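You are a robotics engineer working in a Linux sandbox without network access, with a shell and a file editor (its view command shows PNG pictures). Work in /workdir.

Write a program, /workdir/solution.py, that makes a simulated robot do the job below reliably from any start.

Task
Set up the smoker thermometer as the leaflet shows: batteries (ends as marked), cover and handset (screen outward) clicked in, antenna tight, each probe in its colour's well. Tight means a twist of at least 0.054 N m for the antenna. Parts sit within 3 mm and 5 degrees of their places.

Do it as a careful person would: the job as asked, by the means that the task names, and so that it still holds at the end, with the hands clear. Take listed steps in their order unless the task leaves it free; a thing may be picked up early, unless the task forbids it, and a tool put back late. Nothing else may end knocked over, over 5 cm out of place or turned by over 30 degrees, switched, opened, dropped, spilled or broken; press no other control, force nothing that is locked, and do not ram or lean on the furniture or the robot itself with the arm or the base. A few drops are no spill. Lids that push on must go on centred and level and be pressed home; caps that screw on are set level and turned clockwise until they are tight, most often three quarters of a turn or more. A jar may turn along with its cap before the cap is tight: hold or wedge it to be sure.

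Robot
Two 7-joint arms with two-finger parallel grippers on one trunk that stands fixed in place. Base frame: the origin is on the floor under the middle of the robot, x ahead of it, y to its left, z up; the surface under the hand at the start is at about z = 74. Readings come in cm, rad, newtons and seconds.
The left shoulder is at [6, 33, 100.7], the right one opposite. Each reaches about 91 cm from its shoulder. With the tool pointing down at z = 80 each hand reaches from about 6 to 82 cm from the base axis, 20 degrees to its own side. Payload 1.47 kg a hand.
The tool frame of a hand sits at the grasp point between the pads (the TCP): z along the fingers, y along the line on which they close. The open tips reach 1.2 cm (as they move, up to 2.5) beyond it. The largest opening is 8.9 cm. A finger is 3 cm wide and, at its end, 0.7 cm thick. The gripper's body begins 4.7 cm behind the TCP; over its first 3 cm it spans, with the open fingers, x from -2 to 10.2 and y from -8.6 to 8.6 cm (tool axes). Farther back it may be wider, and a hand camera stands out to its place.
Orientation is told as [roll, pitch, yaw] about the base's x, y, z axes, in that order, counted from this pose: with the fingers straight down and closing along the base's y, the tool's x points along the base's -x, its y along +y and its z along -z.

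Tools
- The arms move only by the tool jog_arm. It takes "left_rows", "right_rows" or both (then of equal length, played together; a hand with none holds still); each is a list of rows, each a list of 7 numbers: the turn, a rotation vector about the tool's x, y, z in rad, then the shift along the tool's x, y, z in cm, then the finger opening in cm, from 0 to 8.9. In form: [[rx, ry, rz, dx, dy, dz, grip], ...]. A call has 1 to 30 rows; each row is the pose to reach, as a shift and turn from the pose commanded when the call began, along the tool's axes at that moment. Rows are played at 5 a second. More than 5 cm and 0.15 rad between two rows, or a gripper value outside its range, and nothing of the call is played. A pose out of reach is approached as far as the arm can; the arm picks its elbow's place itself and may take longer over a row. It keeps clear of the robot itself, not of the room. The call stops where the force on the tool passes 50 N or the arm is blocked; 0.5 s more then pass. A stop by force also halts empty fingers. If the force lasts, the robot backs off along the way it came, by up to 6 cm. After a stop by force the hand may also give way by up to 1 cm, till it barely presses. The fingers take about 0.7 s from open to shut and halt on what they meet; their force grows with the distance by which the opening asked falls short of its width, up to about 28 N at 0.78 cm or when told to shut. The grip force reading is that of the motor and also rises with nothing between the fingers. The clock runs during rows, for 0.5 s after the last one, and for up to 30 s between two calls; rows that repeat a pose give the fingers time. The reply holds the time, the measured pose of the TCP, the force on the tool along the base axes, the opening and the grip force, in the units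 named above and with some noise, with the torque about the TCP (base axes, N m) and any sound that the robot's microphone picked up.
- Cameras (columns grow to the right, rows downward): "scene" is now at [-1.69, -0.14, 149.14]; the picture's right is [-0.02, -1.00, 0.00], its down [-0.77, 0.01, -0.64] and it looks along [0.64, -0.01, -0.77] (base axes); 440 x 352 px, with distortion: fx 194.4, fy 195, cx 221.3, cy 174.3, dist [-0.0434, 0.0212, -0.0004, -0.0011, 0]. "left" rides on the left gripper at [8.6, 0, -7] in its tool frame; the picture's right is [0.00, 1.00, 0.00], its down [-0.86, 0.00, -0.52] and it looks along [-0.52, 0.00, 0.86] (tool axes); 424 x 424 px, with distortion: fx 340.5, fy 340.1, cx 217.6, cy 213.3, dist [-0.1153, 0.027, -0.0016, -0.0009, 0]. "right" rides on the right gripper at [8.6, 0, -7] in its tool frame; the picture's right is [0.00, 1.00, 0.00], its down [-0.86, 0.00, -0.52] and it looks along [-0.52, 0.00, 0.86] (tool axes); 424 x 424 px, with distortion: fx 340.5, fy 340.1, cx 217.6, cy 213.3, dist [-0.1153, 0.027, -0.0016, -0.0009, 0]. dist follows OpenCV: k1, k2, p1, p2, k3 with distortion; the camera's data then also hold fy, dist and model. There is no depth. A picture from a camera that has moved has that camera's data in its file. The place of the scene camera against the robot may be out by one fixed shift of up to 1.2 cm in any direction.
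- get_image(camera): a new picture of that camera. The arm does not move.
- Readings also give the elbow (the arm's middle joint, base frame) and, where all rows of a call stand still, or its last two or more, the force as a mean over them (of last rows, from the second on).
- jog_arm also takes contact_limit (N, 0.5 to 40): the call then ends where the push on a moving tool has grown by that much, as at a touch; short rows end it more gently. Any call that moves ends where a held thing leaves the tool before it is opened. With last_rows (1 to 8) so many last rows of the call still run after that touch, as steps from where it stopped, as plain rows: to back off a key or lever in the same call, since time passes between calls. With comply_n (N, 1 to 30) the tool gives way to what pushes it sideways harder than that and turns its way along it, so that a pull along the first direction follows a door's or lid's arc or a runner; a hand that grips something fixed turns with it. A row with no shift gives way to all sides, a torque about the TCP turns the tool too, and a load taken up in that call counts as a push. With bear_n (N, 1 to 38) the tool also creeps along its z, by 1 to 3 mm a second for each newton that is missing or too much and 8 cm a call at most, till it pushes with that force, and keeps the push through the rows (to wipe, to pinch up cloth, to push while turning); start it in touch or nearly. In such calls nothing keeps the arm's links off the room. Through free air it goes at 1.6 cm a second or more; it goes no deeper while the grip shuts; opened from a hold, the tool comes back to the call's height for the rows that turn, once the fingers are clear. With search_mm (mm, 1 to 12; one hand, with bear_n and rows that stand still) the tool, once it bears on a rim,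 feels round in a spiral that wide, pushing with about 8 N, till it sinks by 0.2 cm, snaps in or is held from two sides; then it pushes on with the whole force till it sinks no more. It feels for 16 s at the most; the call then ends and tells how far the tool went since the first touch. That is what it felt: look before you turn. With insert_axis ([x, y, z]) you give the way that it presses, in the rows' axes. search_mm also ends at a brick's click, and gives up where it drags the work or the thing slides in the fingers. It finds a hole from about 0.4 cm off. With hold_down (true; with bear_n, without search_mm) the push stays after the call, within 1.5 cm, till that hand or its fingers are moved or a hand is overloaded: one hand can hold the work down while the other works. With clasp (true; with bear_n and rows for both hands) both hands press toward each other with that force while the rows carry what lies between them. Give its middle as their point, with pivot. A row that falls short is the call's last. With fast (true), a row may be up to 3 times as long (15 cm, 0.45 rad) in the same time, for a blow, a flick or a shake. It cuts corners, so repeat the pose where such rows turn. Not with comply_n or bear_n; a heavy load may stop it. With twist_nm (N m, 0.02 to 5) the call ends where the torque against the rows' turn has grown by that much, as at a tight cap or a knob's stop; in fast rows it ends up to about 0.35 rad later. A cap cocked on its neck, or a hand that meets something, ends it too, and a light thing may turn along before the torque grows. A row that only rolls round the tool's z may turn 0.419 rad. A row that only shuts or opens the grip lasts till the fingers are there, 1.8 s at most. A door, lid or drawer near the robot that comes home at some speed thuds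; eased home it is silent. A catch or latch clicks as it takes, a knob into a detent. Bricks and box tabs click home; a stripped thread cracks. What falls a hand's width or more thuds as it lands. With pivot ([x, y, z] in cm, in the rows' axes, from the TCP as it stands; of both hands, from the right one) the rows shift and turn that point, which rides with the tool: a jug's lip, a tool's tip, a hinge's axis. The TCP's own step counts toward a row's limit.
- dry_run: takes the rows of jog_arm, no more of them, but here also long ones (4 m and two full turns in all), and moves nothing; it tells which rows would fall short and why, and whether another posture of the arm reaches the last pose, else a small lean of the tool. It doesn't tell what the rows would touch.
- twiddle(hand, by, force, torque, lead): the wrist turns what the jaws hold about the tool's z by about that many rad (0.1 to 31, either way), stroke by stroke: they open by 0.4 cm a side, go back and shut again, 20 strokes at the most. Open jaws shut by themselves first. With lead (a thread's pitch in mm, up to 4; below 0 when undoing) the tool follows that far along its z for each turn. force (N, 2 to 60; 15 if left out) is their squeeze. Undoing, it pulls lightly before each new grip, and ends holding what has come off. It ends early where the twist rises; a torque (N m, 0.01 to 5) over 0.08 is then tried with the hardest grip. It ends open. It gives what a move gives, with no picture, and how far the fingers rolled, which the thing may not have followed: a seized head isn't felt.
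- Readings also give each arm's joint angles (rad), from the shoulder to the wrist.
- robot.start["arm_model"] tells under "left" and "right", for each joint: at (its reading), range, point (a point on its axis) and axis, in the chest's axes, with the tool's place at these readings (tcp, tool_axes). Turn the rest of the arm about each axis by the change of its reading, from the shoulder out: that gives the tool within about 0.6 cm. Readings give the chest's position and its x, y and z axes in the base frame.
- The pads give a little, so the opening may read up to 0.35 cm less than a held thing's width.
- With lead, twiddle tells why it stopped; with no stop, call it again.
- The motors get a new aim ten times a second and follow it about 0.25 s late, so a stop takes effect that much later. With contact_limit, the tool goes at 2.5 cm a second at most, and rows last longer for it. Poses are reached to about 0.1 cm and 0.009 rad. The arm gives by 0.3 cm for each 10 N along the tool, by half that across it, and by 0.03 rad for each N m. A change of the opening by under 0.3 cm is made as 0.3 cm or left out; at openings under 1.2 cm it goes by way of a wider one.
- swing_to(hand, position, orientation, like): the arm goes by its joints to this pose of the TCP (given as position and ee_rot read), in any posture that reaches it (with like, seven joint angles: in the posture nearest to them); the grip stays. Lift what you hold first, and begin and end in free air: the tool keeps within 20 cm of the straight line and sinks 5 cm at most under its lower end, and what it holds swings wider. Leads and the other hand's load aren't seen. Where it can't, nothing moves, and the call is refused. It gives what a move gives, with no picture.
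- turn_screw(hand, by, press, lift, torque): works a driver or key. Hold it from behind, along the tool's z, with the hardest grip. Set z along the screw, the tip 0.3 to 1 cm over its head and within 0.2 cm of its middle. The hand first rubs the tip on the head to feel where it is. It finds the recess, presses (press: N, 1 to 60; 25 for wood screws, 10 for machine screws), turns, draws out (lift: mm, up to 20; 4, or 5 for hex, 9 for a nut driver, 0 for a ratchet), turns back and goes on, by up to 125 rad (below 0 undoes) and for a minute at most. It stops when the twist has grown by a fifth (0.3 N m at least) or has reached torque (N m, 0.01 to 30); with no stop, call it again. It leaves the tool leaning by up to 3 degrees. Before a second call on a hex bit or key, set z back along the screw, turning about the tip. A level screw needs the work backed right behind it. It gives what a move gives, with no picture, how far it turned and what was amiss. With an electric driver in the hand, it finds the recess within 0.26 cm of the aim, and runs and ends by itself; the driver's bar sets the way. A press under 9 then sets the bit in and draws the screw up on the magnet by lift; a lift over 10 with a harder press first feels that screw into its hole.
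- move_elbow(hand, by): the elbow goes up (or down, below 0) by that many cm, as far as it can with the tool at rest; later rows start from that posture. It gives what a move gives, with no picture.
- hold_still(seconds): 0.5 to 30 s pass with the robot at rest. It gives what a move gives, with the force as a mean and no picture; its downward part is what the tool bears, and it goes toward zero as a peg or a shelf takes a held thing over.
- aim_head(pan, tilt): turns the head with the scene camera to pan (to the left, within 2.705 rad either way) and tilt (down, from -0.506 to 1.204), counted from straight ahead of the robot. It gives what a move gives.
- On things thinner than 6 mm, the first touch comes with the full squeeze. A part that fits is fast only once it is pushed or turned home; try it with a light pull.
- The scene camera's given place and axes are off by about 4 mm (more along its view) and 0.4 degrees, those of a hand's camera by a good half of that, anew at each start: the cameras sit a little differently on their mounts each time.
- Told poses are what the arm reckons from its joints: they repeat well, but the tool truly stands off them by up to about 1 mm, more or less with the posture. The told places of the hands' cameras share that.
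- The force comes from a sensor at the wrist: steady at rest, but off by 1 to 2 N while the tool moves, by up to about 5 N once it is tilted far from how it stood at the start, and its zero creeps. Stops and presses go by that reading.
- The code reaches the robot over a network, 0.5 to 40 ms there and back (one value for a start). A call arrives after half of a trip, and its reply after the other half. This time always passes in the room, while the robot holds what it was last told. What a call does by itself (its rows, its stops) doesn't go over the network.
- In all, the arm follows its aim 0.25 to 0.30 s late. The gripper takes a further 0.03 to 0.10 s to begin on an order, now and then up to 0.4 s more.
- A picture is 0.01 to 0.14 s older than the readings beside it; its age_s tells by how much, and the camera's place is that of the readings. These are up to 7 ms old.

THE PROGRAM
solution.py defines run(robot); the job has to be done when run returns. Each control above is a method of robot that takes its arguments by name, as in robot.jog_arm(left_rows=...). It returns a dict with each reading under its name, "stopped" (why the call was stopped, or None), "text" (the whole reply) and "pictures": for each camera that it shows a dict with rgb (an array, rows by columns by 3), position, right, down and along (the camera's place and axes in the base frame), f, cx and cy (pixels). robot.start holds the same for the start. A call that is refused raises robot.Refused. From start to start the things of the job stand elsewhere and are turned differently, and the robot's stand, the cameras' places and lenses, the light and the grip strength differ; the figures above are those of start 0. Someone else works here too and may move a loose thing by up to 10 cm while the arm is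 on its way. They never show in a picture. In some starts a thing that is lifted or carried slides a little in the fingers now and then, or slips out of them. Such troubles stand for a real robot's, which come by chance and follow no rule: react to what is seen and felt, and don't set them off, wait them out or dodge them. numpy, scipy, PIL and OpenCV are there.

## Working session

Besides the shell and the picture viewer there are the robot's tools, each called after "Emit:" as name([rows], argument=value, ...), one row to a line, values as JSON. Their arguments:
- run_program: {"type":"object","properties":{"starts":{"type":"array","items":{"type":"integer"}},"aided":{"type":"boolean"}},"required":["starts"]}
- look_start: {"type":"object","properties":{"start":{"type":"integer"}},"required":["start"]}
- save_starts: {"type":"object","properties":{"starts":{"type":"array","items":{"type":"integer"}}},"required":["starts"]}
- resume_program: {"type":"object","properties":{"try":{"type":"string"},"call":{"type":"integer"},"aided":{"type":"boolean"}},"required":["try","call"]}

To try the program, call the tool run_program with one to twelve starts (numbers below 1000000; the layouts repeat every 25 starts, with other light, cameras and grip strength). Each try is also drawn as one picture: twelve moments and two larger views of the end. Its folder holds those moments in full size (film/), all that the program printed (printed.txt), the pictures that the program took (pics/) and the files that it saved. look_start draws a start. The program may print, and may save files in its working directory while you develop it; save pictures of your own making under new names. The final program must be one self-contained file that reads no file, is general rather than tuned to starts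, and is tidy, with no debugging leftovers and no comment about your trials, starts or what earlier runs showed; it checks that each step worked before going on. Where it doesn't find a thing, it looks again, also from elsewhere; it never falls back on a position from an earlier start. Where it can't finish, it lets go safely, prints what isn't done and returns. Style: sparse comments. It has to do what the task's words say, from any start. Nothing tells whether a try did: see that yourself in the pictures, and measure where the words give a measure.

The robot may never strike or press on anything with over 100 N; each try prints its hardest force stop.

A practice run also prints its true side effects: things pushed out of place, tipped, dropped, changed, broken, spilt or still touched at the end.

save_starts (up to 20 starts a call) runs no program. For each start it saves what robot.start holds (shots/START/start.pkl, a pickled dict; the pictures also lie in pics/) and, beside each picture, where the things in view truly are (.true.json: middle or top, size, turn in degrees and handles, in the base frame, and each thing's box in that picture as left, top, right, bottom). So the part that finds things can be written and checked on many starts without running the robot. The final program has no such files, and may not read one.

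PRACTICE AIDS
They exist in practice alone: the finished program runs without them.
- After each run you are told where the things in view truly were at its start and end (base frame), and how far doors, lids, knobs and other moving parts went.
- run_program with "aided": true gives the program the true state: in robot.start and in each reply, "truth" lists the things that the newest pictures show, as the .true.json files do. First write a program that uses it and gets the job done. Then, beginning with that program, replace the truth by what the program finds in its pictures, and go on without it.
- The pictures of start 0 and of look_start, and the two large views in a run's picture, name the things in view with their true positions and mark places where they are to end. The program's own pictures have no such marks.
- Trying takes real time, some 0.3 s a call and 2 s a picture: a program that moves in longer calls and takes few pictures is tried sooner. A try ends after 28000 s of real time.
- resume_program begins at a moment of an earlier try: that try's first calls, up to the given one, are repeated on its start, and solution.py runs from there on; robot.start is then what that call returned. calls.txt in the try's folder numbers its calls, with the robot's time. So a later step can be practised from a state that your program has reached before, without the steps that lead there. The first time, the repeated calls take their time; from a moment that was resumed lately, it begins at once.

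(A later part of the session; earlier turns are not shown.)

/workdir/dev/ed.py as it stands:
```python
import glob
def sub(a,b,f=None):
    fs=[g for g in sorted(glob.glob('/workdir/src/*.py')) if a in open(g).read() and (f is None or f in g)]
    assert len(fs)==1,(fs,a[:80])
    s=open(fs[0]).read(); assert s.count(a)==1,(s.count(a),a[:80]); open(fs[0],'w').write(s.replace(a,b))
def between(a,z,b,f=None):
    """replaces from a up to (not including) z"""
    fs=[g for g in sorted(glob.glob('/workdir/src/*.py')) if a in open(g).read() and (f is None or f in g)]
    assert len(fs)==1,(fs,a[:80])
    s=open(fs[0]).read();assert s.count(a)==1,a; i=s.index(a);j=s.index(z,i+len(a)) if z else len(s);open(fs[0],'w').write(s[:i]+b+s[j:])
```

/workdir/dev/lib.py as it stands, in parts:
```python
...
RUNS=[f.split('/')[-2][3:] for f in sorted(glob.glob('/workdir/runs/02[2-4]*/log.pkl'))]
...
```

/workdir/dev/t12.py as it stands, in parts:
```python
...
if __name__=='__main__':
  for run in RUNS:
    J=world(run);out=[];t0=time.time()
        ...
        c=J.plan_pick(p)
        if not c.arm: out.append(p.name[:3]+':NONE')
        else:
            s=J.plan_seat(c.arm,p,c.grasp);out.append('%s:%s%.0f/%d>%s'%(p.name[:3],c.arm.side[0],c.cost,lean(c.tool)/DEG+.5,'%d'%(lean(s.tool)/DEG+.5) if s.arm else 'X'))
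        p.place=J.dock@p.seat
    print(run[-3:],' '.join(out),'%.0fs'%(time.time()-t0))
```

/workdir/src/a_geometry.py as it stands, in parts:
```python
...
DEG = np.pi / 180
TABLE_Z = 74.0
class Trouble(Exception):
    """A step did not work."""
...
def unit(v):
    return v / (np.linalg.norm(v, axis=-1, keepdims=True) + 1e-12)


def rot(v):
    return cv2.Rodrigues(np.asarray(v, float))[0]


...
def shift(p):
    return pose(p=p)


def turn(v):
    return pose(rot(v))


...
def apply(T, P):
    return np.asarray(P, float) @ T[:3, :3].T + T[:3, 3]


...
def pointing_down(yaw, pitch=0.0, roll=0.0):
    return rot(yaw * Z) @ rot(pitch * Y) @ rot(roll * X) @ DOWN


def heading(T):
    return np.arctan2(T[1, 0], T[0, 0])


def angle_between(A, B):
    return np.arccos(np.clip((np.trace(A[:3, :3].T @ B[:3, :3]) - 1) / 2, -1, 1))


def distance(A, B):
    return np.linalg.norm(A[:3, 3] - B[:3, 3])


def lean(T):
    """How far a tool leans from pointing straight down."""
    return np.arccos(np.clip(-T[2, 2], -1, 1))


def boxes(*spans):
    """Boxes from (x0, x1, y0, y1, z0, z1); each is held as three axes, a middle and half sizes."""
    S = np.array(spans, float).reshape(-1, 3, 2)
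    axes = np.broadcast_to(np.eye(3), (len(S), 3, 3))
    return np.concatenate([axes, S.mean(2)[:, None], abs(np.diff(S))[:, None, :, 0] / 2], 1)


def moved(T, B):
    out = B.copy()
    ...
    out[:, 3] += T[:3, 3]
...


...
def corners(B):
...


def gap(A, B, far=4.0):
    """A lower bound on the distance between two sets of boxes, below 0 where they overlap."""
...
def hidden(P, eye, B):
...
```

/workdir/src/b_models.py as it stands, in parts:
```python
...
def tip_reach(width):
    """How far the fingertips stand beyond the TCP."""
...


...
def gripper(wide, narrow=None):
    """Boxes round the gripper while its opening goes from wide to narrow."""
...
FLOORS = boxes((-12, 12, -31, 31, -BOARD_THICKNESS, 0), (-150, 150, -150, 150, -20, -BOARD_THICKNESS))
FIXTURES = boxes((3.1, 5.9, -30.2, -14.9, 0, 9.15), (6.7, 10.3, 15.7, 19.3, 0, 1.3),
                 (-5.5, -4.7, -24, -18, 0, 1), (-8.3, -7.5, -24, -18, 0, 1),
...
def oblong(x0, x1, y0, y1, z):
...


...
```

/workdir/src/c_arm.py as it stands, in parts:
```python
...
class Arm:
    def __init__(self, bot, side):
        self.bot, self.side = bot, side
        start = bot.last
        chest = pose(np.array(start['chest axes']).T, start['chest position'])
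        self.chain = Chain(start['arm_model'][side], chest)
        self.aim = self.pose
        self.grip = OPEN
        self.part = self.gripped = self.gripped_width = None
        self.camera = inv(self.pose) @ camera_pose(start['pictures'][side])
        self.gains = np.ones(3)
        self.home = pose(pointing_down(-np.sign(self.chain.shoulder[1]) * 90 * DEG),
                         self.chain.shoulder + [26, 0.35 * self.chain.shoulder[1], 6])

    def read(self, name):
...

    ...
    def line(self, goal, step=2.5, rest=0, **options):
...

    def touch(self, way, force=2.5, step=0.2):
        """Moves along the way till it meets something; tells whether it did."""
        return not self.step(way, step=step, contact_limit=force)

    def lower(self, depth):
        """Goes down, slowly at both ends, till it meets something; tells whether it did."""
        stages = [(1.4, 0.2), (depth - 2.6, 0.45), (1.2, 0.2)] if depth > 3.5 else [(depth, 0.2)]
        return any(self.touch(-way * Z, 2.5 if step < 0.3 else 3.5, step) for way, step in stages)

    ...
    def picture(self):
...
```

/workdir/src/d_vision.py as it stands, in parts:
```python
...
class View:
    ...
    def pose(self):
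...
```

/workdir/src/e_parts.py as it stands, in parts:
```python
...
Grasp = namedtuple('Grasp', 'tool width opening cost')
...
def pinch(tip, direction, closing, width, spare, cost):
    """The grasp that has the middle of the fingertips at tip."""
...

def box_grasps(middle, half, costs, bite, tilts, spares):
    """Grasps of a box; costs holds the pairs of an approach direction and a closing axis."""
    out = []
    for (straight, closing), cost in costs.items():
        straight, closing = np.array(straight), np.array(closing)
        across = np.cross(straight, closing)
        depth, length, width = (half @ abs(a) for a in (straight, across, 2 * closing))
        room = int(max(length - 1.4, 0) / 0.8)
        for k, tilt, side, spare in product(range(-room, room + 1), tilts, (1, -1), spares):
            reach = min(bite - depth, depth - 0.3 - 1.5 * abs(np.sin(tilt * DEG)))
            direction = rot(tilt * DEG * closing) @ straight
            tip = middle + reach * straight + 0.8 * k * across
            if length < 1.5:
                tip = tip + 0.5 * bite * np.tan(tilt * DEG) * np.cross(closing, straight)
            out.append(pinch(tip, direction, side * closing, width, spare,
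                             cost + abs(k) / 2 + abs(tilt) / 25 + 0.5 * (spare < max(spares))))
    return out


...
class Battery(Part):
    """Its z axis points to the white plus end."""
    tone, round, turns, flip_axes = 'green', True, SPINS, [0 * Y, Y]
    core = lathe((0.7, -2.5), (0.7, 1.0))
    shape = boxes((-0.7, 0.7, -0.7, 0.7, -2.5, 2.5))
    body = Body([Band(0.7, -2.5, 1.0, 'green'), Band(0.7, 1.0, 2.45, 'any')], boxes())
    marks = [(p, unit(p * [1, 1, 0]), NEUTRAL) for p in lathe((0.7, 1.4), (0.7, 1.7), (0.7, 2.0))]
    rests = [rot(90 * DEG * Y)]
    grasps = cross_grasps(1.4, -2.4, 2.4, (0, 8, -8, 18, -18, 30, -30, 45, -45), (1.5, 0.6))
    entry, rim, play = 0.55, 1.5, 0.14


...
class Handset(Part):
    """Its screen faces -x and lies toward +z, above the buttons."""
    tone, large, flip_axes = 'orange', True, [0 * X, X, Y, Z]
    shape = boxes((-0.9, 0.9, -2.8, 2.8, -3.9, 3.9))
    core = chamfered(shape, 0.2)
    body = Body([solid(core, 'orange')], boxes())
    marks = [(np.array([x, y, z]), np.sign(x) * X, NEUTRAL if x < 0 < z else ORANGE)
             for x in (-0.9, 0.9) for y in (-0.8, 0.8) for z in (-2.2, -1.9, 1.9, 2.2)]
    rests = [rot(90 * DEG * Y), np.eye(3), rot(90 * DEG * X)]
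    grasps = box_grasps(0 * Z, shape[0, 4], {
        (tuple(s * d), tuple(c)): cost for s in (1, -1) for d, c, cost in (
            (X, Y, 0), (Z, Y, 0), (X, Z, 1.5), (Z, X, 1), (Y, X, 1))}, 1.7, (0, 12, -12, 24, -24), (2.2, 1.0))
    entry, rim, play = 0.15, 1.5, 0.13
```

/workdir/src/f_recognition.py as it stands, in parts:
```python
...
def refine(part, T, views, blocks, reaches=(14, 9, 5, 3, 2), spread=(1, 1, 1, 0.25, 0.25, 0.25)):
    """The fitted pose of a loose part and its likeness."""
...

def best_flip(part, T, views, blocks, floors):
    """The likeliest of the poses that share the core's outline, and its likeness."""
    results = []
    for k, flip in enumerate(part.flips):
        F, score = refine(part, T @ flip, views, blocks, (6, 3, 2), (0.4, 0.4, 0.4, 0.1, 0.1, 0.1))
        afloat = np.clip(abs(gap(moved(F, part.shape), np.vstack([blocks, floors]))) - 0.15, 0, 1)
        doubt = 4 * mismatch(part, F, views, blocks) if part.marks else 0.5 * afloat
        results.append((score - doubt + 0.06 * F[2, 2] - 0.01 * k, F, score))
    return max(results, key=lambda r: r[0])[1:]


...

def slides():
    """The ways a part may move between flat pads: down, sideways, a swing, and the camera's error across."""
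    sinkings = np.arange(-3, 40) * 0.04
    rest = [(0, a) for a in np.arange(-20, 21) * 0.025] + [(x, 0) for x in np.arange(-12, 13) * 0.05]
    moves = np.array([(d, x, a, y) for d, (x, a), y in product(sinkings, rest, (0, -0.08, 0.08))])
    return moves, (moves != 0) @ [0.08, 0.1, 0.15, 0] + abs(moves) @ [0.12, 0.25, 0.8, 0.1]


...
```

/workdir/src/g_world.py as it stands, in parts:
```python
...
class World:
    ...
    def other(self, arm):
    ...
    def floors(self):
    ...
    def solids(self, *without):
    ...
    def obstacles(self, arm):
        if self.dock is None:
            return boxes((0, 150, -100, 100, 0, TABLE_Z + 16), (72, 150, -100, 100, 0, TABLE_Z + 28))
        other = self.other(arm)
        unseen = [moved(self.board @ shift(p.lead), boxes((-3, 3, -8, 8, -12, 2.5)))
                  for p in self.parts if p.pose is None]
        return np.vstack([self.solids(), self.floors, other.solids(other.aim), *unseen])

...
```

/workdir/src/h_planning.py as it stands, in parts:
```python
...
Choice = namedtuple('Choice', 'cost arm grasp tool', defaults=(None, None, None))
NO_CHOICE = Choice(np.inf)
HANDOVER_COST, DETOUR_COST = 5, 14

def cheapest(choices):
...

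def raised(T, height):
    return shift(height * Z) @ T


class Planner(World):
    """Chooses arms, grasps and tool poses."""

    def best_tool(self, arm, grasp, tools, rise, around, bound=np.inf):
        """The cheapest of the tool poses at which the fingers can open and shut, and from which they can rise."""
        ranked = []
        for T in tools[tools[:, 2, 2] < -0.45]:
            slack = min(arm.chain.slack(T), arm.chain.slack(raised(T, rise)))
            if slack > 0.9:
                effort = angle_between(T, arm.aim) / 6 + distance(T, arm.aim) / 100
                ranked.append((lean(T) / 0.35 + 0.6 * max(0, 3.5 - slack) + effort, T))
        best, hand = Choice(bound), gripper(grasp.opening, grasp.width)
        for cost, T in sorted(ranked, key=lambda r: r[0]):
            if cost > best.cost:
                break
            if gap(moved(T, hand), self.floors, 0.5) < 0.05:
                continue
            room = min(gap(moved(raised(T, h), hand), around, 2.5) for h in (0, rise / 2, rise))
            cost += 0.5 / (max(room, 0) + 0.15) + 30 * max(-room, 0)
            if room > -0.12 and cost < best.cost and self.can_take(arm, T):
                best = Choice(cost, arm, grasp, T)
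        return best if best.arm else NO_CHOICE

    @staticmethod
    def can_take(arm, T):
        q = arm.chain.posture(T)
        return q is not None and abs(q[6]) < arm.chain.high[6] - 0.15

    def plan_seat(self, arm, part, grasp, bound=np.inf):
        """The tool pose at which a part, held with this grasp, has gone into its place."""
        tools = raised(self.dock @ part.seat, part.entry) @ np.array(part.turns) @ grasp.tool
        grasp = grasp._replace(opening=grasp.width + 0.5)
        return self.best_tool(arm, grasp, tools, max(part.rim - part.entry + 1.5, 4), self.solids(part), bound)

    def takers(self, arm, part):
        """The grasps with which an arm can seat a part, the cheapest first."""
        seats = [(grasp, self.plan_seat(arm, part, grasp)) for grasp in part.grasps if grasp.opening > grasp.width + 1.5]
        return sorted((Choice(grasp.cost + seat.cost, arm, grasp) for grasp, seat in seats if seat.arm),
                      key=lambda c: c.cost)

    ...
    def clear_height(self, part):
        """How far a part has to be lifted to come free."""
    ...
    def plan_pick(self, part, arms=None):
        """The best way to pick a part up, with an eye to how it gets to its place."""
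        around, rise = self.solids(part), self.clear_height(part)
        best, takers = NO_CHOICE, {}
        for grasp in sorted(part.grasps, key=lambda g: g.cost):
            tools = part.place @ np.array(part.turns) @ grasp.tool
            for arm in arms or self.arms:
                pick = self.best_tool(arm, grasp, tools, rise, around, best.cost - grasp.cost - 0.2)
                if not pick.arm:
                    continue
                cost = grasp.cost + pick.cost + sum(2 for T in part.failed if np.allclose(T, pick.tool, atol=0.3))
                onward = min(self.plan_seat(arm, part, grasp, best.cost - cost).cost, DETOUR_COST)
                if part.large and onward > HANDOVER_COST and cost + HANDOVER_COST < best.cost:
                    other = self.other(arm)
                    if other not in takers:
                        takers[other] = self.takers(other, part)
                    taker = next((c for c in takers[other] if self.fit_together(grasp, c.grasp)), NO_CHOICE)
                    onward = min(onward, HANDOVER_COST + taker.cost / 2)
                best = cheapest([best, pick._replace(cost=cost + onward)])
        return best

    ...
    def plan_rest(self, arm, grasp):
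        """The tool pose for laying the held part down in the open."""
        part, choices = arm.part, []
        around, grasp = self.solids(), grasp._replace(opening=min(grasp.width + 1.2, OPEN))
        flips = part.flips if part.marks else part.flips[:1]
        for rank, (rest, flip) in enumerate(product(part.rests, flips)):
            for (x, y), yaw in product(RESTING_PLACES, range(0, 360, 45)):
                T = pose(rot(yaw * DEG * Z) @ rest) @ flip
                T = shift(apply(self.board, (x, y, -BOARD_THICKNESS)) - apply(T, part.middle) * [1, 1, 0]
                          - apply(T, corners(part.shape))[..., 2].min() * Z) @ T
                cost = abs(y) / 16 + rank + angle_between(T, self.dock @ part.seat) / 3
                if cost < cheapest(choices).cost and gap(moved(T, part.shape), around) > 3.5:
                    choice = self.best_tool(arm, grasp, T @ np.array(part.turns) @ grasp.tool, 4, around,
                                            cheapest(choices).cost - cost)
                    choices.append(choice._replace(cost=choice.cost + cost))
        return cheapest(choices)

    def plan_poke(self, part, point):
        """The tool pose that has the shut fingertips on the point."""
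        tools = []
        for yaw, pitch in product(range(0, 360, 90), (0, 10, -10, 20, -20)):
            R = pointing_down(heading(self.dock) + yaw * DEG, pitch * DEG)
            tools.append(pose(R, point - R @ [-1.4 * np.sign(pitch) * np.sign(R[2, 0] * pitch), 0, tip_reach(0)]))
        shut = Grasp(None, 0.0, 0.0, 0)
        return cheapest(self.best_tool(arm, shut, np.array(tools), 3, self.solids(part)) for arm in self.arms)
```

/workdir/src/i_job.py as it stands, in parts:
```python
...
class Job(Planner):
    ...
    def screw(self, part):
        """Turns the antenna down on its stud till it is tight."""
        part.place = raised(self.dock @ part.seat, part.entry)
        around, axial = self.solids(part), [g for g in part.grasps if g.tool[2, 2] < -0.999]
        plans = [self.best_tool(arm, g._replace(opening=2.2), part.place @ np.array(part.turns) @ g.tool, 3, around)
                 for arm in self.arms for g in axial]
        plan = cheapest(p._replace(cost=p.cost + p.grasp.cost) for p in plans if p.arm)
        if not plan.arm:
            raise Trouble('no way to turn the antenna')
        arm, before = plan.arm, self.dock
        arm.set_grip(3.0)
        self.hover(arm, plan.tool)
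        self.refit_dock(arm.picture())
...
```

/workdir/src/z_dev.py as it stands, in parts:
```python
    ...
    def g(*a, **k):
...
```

```bash
cd /workdir && PYTHONPATH=dev python - <<'E'
from ed import *
# room
sub("FIXTURES = boxes(","WALLS = boxes((-150, 150, 65, 150, -20, 150), (38, 150, -150, 150, -20, 150), (17, 150, -150, 150, 70, 150))\nFIXTURES = boxes(")
sub("return boxes((0, 150, -100, 100, 0, TABLE_Z + 16), (72, 150, -100, 100, 0, TABLE_Z + 28))",
    "return boxes((0, 150, -99, 99, 0, TABLE_Z + 16), (72, 150, -99, 99, 0, TABLE_Z + 28), (0, 150, 55, 99, 0, 200))")
sub("return np.vstack([self.solids(), self.floors, other.solids(other.aim), *unseen])","return np.vstack([self.solids(), self.floors, moved(self.board, WALLS), other.solids(other.aim), *unseen])")
sub("""        self.home = pose(pointing_down(-np.sign(self.chain.shoulder[1]) * 90 * DEG),
                         self.chain.shoulder + [26, 0.35 * self.chain.shoulder[1], 6])""",
"""        self.home = pose(pointing_down(np.pi), self.chain.shoulder + [24, 0.24 * self.chain.shoulder[1], 8])""")
# touches
between("    def touch(self, way, force=2.5, step=0.2):","    def lower(",'''    def touch(self, goal, force=2.5, step=0.2):
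        """Moves to the goal unless it meets something, twice at the same place; tells whether it did."""
        met = None
        for _ in range(4):
            if self.line(goal, step, contact_limit=force):
                return False
            if met is not None and distance(met, self.pose) < 0.15:
                break
            met = self.pose
        return True

''')
sub("return any(self.touch(-way * Z, 2.5 if step < 0.3 else 3.5, step) for way, step in stages)",
    "return any(self.touch(raised(self.aim, -way), 2.5 if step < 0.3 else 3.5, step) for way, step in stages)")
sub('''def raised(T, height):
    return shift(height * Z) @ T


''','')
sub("def turn(v):","def raised(T, height):\n    return shift(height * Z) @ T\n\n\ndef turn(v):")
# slides
sub('''def slides():''','''def slides(sideways):''')
sub("[(x, 0) for x in np.arange(-12, 13) * 0.05]","[(x, 0) for x in np.arange(-12, 13) * 0.05 if sideways]")
sub("slides()\n","slides(part.large)\n")
# grasps
sub("def box_grasps(middle, half, costs, bite, tilts, spares):",'''def length_grasps(length):
    """Grasps of a lying rod by its two ends."""
    return [pinch(-depth * X + offset * Y, -X, side * Z, length, spare, 2 + abs(offset) + 0.5 * (spare < 1.5) - depth)
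            for depth, offset, side, spare in product((0.45, 0.28), (0, 0.5, -0.5, 1, -1), (1, -1), (1.6, 0.8))]


def box_grasps(middle, half, costs, bite, tilts, spares, overhang=0.1):''')
sub("room = int(max(length - 1.4, 0) / 0.8)","room = int(max(length - 1.5 + overhang, 0) / 0.8)")
sub("(1.5, 0.6))\n","(1.5, 0.6)) + length_grasps(5.0)\n")
sub("""1.7, (0, 12, -12, 24, -24), (2.2, 1.0))
""","""1.7, (0, 12, -12, 24, -24), (2.2, 1.0))
    grasps += box_grasps(0 * Z, shape[0, 4], {((s, 0, 0), (0, 1, 0)): 3 for s in (1, -1)}, 1.1, (0, 12, -12), (0.8,), 1.7)
""")
# settling
sub("def best_flip(",'''def settled(part, T, view, blocks, floors):
    """The pose laid exactly flat where it nearly rests on a floor, and then fitted to one close picture."""
    middle, P = apply(T, part.middle), corners(part.shape).reshape(-1, 3)
    up = np.eye(3)[abs(T[2, :3]).argmax()] * np.sign(T[2, abs(T[2, :3]).argmax()])
    flat = shift(middle) @ turn(np.cross(T[:3, :3] @ up, Z)) @ shift(-middle) @ T
    for floor in floors[:, 3, 2] + floors[:, 4, 2]:
        F = raised(flat, floor - apply(flat, P)[:, 2].min())
        if np.linalg.norm(apply(F, P) - apply(T, P), axis=1).max() < 0.22:
            T = F
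    return refine(part, T, [view], blocks, (3, 2), (0.05, 0.05, 0.001, 0.0003, 0.0003, 0.02))[0]


def best_flip(''')
# planning
between("    def best_tool(self","    @staticmethod\n    def can_take",'''    def best_tool(self, arm, grasp, tools, way, around, bound=np.inf, watched=None):
        """The cheapest of the tool poses at which the fingers can open and shut, and from which they can go that way."""
        ranked = []
        for T in tools[tools[:, 2, 2] < -0.45]:
            slack = min(arm.chain.slack(T), arm.chain.slack(shift(way) @ T))
            if slack > 0.9:
                effort = angle_between(T, arm.aim) / 6 + distance(T, arm.aim) / 100
                ranked.append((lean(T) / 0.35 + 0.6 * max(0, 3.5 - slack) + effort, T))
        best, hand = Choice(bound), gripper(grasp.opening, grasp.width)
        for cost, T in sorted(ranked, key=lambda r: r[0]):
            if cost > best.cost:
                break
            if gap(moved(T, hand), self.floors, 0.5) < 0.05:
                continue
            room = gap(np.vstack([moved(shift(u * way) @ T, hand) for u in (0, 0.5, 1)]), around, 2.5)
            cost += 0.5 / (max(room, 0) + 0.15) + 30 * max(-room, 0)
            if watched is not None:
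                cost += 2 * hidden(watched, (shift(way) @ T @ arm.camera)[:3, 3], around).mean()
            if room > -0.12 and cost < best.cost and self.can_take(arm, T):
                best = Choice(cost, arm, grasp, T)
        return best if best.arm else NO_CHOICE

''')
between("        tools = raised(self.dock @ part.seat, part.entry) @","    def takers",'''        entered, rise = raised(self.dock @ part.seat, part.entry), max(part.rim - part.entry + 1.5, 4)
        return self.best_tool(arm, grasp._replace(opening=grasp.width + 0.5), entered @ np.array(part.turns) @ grasp.tool,
                              rise * Z, self.solids(part), bound, apply(raised(entered, rise), [part.middle]))

''')
sub("around, rise = self.solids(part), self.clear_height(part)","around, rise = self.solids(part), self.clear_height(part) * Z")
sub("T @ np.array(part.turns) @ grasp.tool, 4, around,","T @ np.array(part.turns) @ grasp.tool, 4 * Z, around,")
between("    def plan_poke(",None,'''    def plan_poke(self, part, point):
        """The tool pose that has the shut fingertips on the point."""
        tools = []
        for yaw, pitch in product(range(0, 360, 90), (0, 15, -15)):
            R = pointing_down(heading(self.dock) + yaw * DEG, pitch * DEG)
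            tools.append(pose(R, point - R @ [-1.4 * np.sign(pitch), 0, tip_reach(0)]))
        return cheapest(self.best_tool(arm, SHUT, np.array(tools), 3 * Z, self.solids(part)) for arm in self.arms)

    def pushers(self, part, direction):
        """Tool poses with the shut fingertips just behind a lying part."""
        P, tools = apply(part.place, corners(part.shape)).reshape(-1, 3), []
        middle, tips = apply(part.place, part.middle), np.array(oblong(-1.5, 1.5, -0.7, 0.7, tip_reach(0)))
        behind = middle + direction * (((P - middle) @ direction).min() - 0.6)
        behind[2] = P[:, 2].min() + 0.3
        across = np.cross(Z, direction)
        for yaw, pitch, roll, aside in product(range(0, 360, 15), (-15, 0, 15, 30, 45), range(-20, 21, 10), (0, 0.5, -0.5)):
            R = rot(roll * DEG * direction) @ rot(-pitch * DEG * across) @ pointing_down(
                np.arctan2(direction[1], direction[0]) + yaw * DEG)
            Q = tips @ R.T
            front = Q[Q @ direction > (Q @ direction).max() - 0.2].mean(0)
            if front[2] - Q[:, 2].min() < 0.8 or pitch > 0:
                tools.append(pose(R, behind + aside * across - np.r_[front[:2], Q[:, 2].min()]))
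        return np.array(tools)

    def plan_nudge(self, part):
        """A push along the surface that brings a hemmed-in part to where it can be grasped."""
        start, around = part.place, self.solids(part)
        axes = [unit(a * [1, 1, 0]) for a in start[:3, 2 if part.round else 0:3].T if abs(a[2]) < 0.3]
        for length, axis, sense in product((3, 5, 7, 9, 11), axes, (1, -1)):
            way = length * sense * axis
            swept = np.vstack([moved(shift(u * way) @ start, part.shape) for u in np.linspace(0, 1, 6)])
            part.place = shift(way) @ start
            helps = gap(swept, np.vstack([around, self.floors])) > -0.3 and self.plan_pick(part).arm
            part.place = start
            if helps:
                tools = self.pushers(part, sense * axis)
                plan = cheapest(self.best_tool(arm, SHUT, tools, way + 0.6 * sense * axis, around) for arm in self.arms)
                if plan.arm:
                    return plan, way + 0.6 * sense * axis
        raise Trouble(f'no way to grasp the {part.name}')
''')
sub("HANDOVER_COST, DETOUR_COST = 5, 14","SHUT = Grasp(None, 0.0, 0.0, 0)\nHANDOVER_COST, DETOUR_COST = 5, 14")
sub("@ g.tool, 3, around)","@ g.tool, 3 * Z, around)")
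s=open('dev/t12.py').read()
s=s.replace("if not c.arm: out.append(p.name[:3]+':NONE')","""if not c.arm:
            try:
                n,way=J.plan_nudge(p);out.append('%s:NUDGE %s %.0f lean %d way %s'%(p.name[:3],n.arm.side,n.cost,lean(n.tool)/DEG,way.round(1)));p.place=shift(way-.6*unit(way))@p.place;c=J.plan_pick(p)
            except Trouble: pass
        if not c.arm: out.append(p.name[:3]+':NONE')""").replace("for run in RUNS:","for run in [r for r in RUNS if len(sys.argv)<2 or r[-3:] in sys.argv[1]]:")
open('dev/t12.py','w').write(s)
E
cd dev; python t12.py 101,119,115,104,106
```

```text
101 bat:l4/0>0 bat:l5/8>8 bat:NONE cov:l3/0>0 ant:l1/0>0 red:r2/0>0 yel:r2/0>0 gre:r2/0>0 blu:r2/0>0 han:r8/12>X 25s
104 bat:l3/0>0 bat:l4/0>0 bat:l18/11>X cov:l3/0>0 ant:l1/0>0 red:r5/16>16 yel:r5/8>8 gre:r4/8>8 blu:r3/0>0 han:r6/1>X 13s
106 bat:l4/2>0 bat:l3/0>0 bat:l25/50>X cov:l3/1>8 ant:l2/0>0 red:r4/8>8 yel:r5/8>8 gre:r4/8>8 blu:r4/0>0 han:r9/0>X 8s
115 bat:l9/29>30 bat:l3/0>0 bat:l19/0>X cov:l2/0>0 ant:l1/0>0 red:r3/0>0 yel:r3/0>0 gre:r3/0>0 blu:r2/0>0 han:NUDGE right 2 lean 17 way [-3.5  0.9  0. ] han:r8/0>X 14s
119 bat:l4/0>0 bat:l5/1>0 bat:NONE cov:l3/0>0 ant:l2/0>0 red:r4/8>8 yel:r5/8>8 gre:r4/8>8 blu:r4/0>0 han:l8/1>X 15s
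```

```bash
cd /workdir && wc -l src/*.py && cat b.sh && cat src/a_geometry.py src/b_models.py
```

```text
  158 src/a_geometry.py
  116 src/b_models.py
  254 src/c_arm.py
  252 src/d_vision.py
  160 src/e_parts.py
  208 src/f_recognition.py
  204 src/g_world.py
  166 src/h_planning.py
  356 src/i_job.py
   70 src/z_dev.py
 1944 total
cd /workdir; if [ "$1" = final ]; then cat src/[a-y]_*.py > solution.py; else cat src/[a-z]_*.py > solution.py; fi; python -m py_compile solution.py && rm -rf __pycache__
"""Sets up the smoker thermometer: batteries, cover, antenna, probes, handset.

Lengths are in cm. Poses are 4x4 matrices. The dock's and the board's frames have their origin on
the board's top under the dock's middle, x toward the well tower and y toward the battery bay.
"""
from collections import namedtuple
from functools import lru_cache
from itertools import product

import cv2
import numpy as np
from scipy.spatial.transform import Rotation

X, Y, Z = np.eye(3)
DOWN = np.diag([-1.0, 1.0, -1.0])
DEG = np.pi / 180
TABLE_Z = 74.0


class Trouble(Exception):
    """A step did not work."""


class Slipped(Trouble):
    """A held part left the fingers."""


class DockMoved(Trouble):
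    """The dock has to be looked for anew."""


class Lost(Trouble):
    """A part was looked for everywhere in vain."""


# ---------------------------------------------------------------- geometry

def unit(v):
    return v / (np.linalg.norm(v, axis=-1, keepdims=True) + 1e-12)


def rot(v):
    return cv2.Rodrigues(np.asarray(v, float))[0]


def rotvec(R):
    return Rotation.from_matrix(R[:3, :3]).as_rotvec()


def pose(R=np.eye(3), p=(0, 0, 0)):
    T = np.eye(4)
    T[:3, :3], T[:3, 3] = R, p
    return T


def shift(p):
    return pose(p=p)


def raised(T, height):
    return shift(height * Z) @ T


def turn(v):
    return pose(rot(v))


def inv(T):
    return pose(T[:3, :3].T, -T[:3, :3].T @ T[:3, 3])


def apply(T, P):
    return np.asarray(P, float) @ T[:3, :3].T + T[:3, 3]


def frame(x, z, p):
    """The pose at p with exactly this x axis and a z axis as near to z as can be."""
    x = unit(np.asarray(x, float))
    y = unit(np.cross(z, x))
    return pose(np.c_[x, y, np.cross(x, y)], p)


def pointing_down(yaw, pitch=0.0, roll=0.0):
    return rot(yaw * Z) @ rot(pitch * Y) @ rot(roll * X) @ DOWN


def heading(T):
    return np.arctan2(T[1, 0], T[0, 0])


def angle_between(A, B):
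    return np.arccos(np.clip((np.trace(A[:3, :3].T @ B[:3, :3]) - 1) / 2, -1, 1))


def distance(A, B):
    return np.linalg.norm(A[:3, 3] - B[:3, 3])


def lean(T):
    """How far a tool leans from pointing straight down."""
    return np.arccos(np.clip(-T[2, 2], -1, 1))


def boxes(*spans):
    """Boxes from (x0, x1, y0, y1, z0, z1); each is held as three axes, a middle and half sizes."""
    S = np.array(spans, float).reshape(-1, 3, 2)
    axes = np.broadcast_to(np.eye(3), (len(S), 3, 3))
    return np.concatenate([axes, S.mean(2)[:, None], abs(np.diff(S))[:, None, :, 0] / 2], 1)


def moved(T, B):
    out = B.copy()
    out[:, :4] = B[:, :4] @ T[:3, :3].T
    out[:, 3] += T[:3, 3]
    return out


def grown(B, margin):
    out = B.copy()
    out[:, 4] += margin
    return out


def corners(B):
    signs = np.array(list(product((-1, 1), repeat=3)))
    return B[:, None, 3] + (signs * B[:, None, 4]) @ B[:, :3]


def gap(A, B, far=4.0):
    """A lower bound on the distance between two sets of boxes, below 0 where they overlap."""
    d = B[None, :, 3] - A[:, None, 3]
    reach_a, reach_b = (abs(S[:, :3] * S[:, 4, :, None]).sum(1) for S in (A, B))
    i, j = np.nonzero((abs(d) - reach_a[:, None] - reach_b[None]).max(2) < far)
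    if not len(i):
        return far
    a, b = A[i], B[j]
    crossed = unit(np.cross(a[:, :3, None], b[:, None, :3]).reshape(-1, 9, 3) + 1e-6 * Z)
    axes = np.concatenate([a[:, :3], b[:, :3], crossed], 1)
    apart = abs(axes @ d[i, j][:, :, None])
    for s in (a, b):
        apart -= abs(axes @ s[:, :3].transpose(0, 2, 1)) @ s[:, 4, :, None]
    return min(far, apart.max(1).min())


def ray_hits(origins, directions, B):
    """How far each ray runs till it enters each box and till it leaves it."""
    o = np.einsum('bij,nbj->nbi', B[:, :3], np.atleast_2d(origins)[:, None] - B[:, 3])
    d = np.einsum('bij,nj->nbi', B[:, :3], np.atleast_2d(directions))
    d = np.where(abs(d) < 1e-9, 1e-9, d)
    a, b = (-B[:, 4] - o) / d, (B[:, 4] - o) / d
    return np.minimum(a, b).max(2), np.maximum(a, b).min(2)


def hidden(P, eye, B):
    P = np.atleast_2d(P)
    enter, leave = ray_hits(P, unit(eye - P), B)
    way = np.linalg.norm(eye - P, axis=1)[:, None]
    return ((leave > np.maximum(enter, 0) + 0.08) & (enter < way)).any(1)


# ---------------------------------------------------------------- shapes

OPEN = 8.9


def tip_reach(width):
    """How far the fingertips stand beyond the TCP."""
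    return np.sqrt(5.5 ** 2 - (width / 2 - 0.9) ** 2) - 3.0


@lru_cache(256)
def gripper(wide, narrow=None):
    """Boxes round the gripper while its opening goes from wide to narrow."""
    narrow = wide if narrow is None else narrow
    tip, back = tip_reach(narrow), tip_reach(wide)
    spans = [(-2, 3.2, -5.3, 5.3, -7.7, -4.7), (-3.8, 3.8, -5.3, 5.3, -15, -7.7), (-4.3, 4.3, -4.3, 4.3, -22, -15),
             (7.5, 11.4, -1.6, 1.6, -9.8, -6.1), (3.2, 9, -1.2, 1.2, -12.5, -8), (-5.7, -3.2, -1.8, 1.8, -11.7, -7.8)]
    for s in (-1, 1):
        inner, outer = s * narrow / 2, s * wide / 2
        spans += [(-1.5, 1.5, inner, outer + s * 0.7, back - 1.2, tip),
                  (-1.5, 1.5, inner, outer + s * 1.3, back - 4.3, tip - 1.2),
                  (-1, 1, inner, outer + s * 3, back - 6, tip - 4.3),
                  (-0.8, 0.8, inner, s * (5.5 + 0.4 * wide), -8, -3.3)]
    return boxes(*spans)


BOARD_THICKNESS = 1.2
DECK, TOWER_TOP = 2.8, 10.5
SLOTS, BAY_Y, BAY_FLOOR = (2.7, -2.7, 0.0), 4.5, 1.2
WELLS = {colour: np.array([4.3, -1.45 - 2.9 * i, TOWER_TOP])
         for i, colour in enumerate(('red', 'yellow', 'green', 'blue'))}
STUD = np.array([4.0, 9.8, DECK])
POCKET = np.array([-3.0, -5.85, DECK])

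DOCK_BASE = boxes((-6, 6, -11.5, 1.9, 0, DECK), (-6, 6, 7.15, 11.5, 0, DECK), (-6, -4.6, 1.9, 7.15, 0, DECK),
                  (4.6, 6, 1.9, 7.15, 0, DECK), (-6, 6, 1.9, 7.15, 0, BAY_FLOOR))
DOCK_TOP = boxes((2.58, 6, -11.5, -0.05, DECK, TOWER_TOP), (-4.38, -1.65, -9.1, -2.6, DECK, 4.33),
                 (3.75, 4.25, 9.55, 10.05, DECK, 3.7))
TOWER_MARKS = boxes((2.5, 6, -11.5, 0, 8.3, TOWER_TOP))
FLOORS = boxes((-12, 12, -31, 31, -BOARD_THICKNESS, 0), (-150, 150, -150, 150, -20, -BOARD_THICKNESS))
WALLS = boxes((-150, 150, 65, 150, -20, 150), (38, 150, -150, 150, -20, 150), (17, 150, -150, 150, 70, 150))
FIXTURES = boxes((3.1, 5.9, -30.2, -14.9, 0, 9.15), (6.7, 10.3, 15.7, 19.3, 0, 1.3),
                 (-5.5, -4.7, -24, -18, 0, 1), (-8.3, -7.5, -24, -18, 0, 1),
                 *[(x - 1.1, x + 1.1, y - 0.22, y + 0.22, 0, 1.3) for x in (-7.1, -2.1, 2.9) for y in (15.6, 19.4)])

# The leaflet's frame lies under its ridge; its printed side faces -x.
LEAFLET_FACE = frame([0, -1, 0], [-26.5, 0, 9.65], [-4.825, 0, 13.25])
LEAFLET = np.vstack([moved(LEAFLET_FACE, boxes((-21, 21, -14.1, 14.1, -6, 0))), boxes((0, 9.65, -21, 21, 0, 26.5))])

# Where to look for loose parts, and where to lay one down, in the board's frame.
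AREAS = [(-3, 25), (11, 10), (-4, -23), (-14, 2), (-20, 26), (-20, -26), (14, 32), (12, -14), (0, 46), (0, -46),
         (-28, 0)]
RESTING_PLACES = [(-20, y) for y in (0, 8, -8, 16, -16, 24, -24)]

# Directions in RGB along which a piece stands out from its surroundings.
TONES = {'dark': (-1, -1, -1), 'black': (-1, -0.4, 0), 'light': (1, 1, 1), 'paper': (0, 0.3, 1),
         'red': (1, -0.6, -0.4), 'yellow': (0.15, 0.4, -1), 'green': (-0.6, 1, -0.4), 'blue': (-0.7, -0.1, 1),
         'orange': (0.6, -1, 0.3), 'any': (0, 0, 0)}
# Ranges of hue, saturation and value.
SHADES = {'red': [((-15, 0.42, 50), (10, 1, 999))], 'orange': [((10, 0.5, 45), (24.5, 1, 999))],
          'yellow': [((39, 0.62, 70), (70, 1, 999))], 'green': [((90, 0.25, 25), (170, 1, 999))],
          'blue': [((200, 0.35, 45), (245, 1, 999))], 'paper': [((-30, 0, 90), (330, 0.3, 999))],
          'dark': [((-30, 0, 0), (330, 0.36, 85)), ((-30, 0, 0), (330, 1, 42))]}

Piece = namedtuple('Piece', 'points tone normal mute spacing')
Band = namedtuple('Band', 'radius z0 z1 tone')
Body = namedtuple('Body', 'pieces blocks')


def solid(points, tone, mute=None, spacing=6):
    """A convex piece; edges between muted points are left out."""
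    points = np.array(points, float).reshape(-1, 3)
    return Piece(points, tone, None, mute(points) if mute else np.zeros(len(points), bool), spacing)


def block(span, tone, mute=None, spacing=6):
    return solid(corners(boxes(span)), tone, mute, spacing)


def patch(points, tone, normal=Z):
    return solid(points, tone)._replace(normal=normal)


def ring(radius, middle, n=24):
    angles = np.arange(n) * 2 * np.pi / n
    return middle + radius * np.c_[np.cos(angles), np.sin(angles), 0 * angles]


def lathe(*profile):
    return np.vstack([ring(radius, z * Z) for radius, z in profile])


def chamfered(B, by):
    return np.vstack([corners(grown(B, -inset))[0] for inset in by * (1 - np.eye(3))])


def oblong(x0, x1, y0, y1, z):
    return [(x, y, z) for x in (x0, x1) for y in (y0, y1)]


def dock_body(bay_open=True):
    pieces = [block((-6, 6, -11.5, 11.5, 0.3, DECK), 'dark', lambda P: P[:, 2] < 1, 12),
              block((2.58, 6, -11.5, -0.05, DECK, TOWER_TOP), 'dark', None, 12)]
    for colour, well in WELLS.items():
        square = [(2.58, well[1] + y, z) for y in (-0.93, 0.93) for z in (8.49, 10.16)]
        pieces += [patch(ring(1.26, well), colour), patch(square, colour, -X)]
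    if bay_open:
        pieces += [patch(oblong(x - 0.53, x + 0.53, 2.8, 6.3, BAY_FLOOR), 'light') for x in SLOTS]
        pieces.append(patch(oblong(-4.6, 4.6, 1.9, 7.15, DECK), 'dark'))
    return Body(pieces, np.vstack([DOCK_BASE, DOCK_TOP]))


def fingers(width):
    return grown(gripper(width)[6:], 0.2)
```

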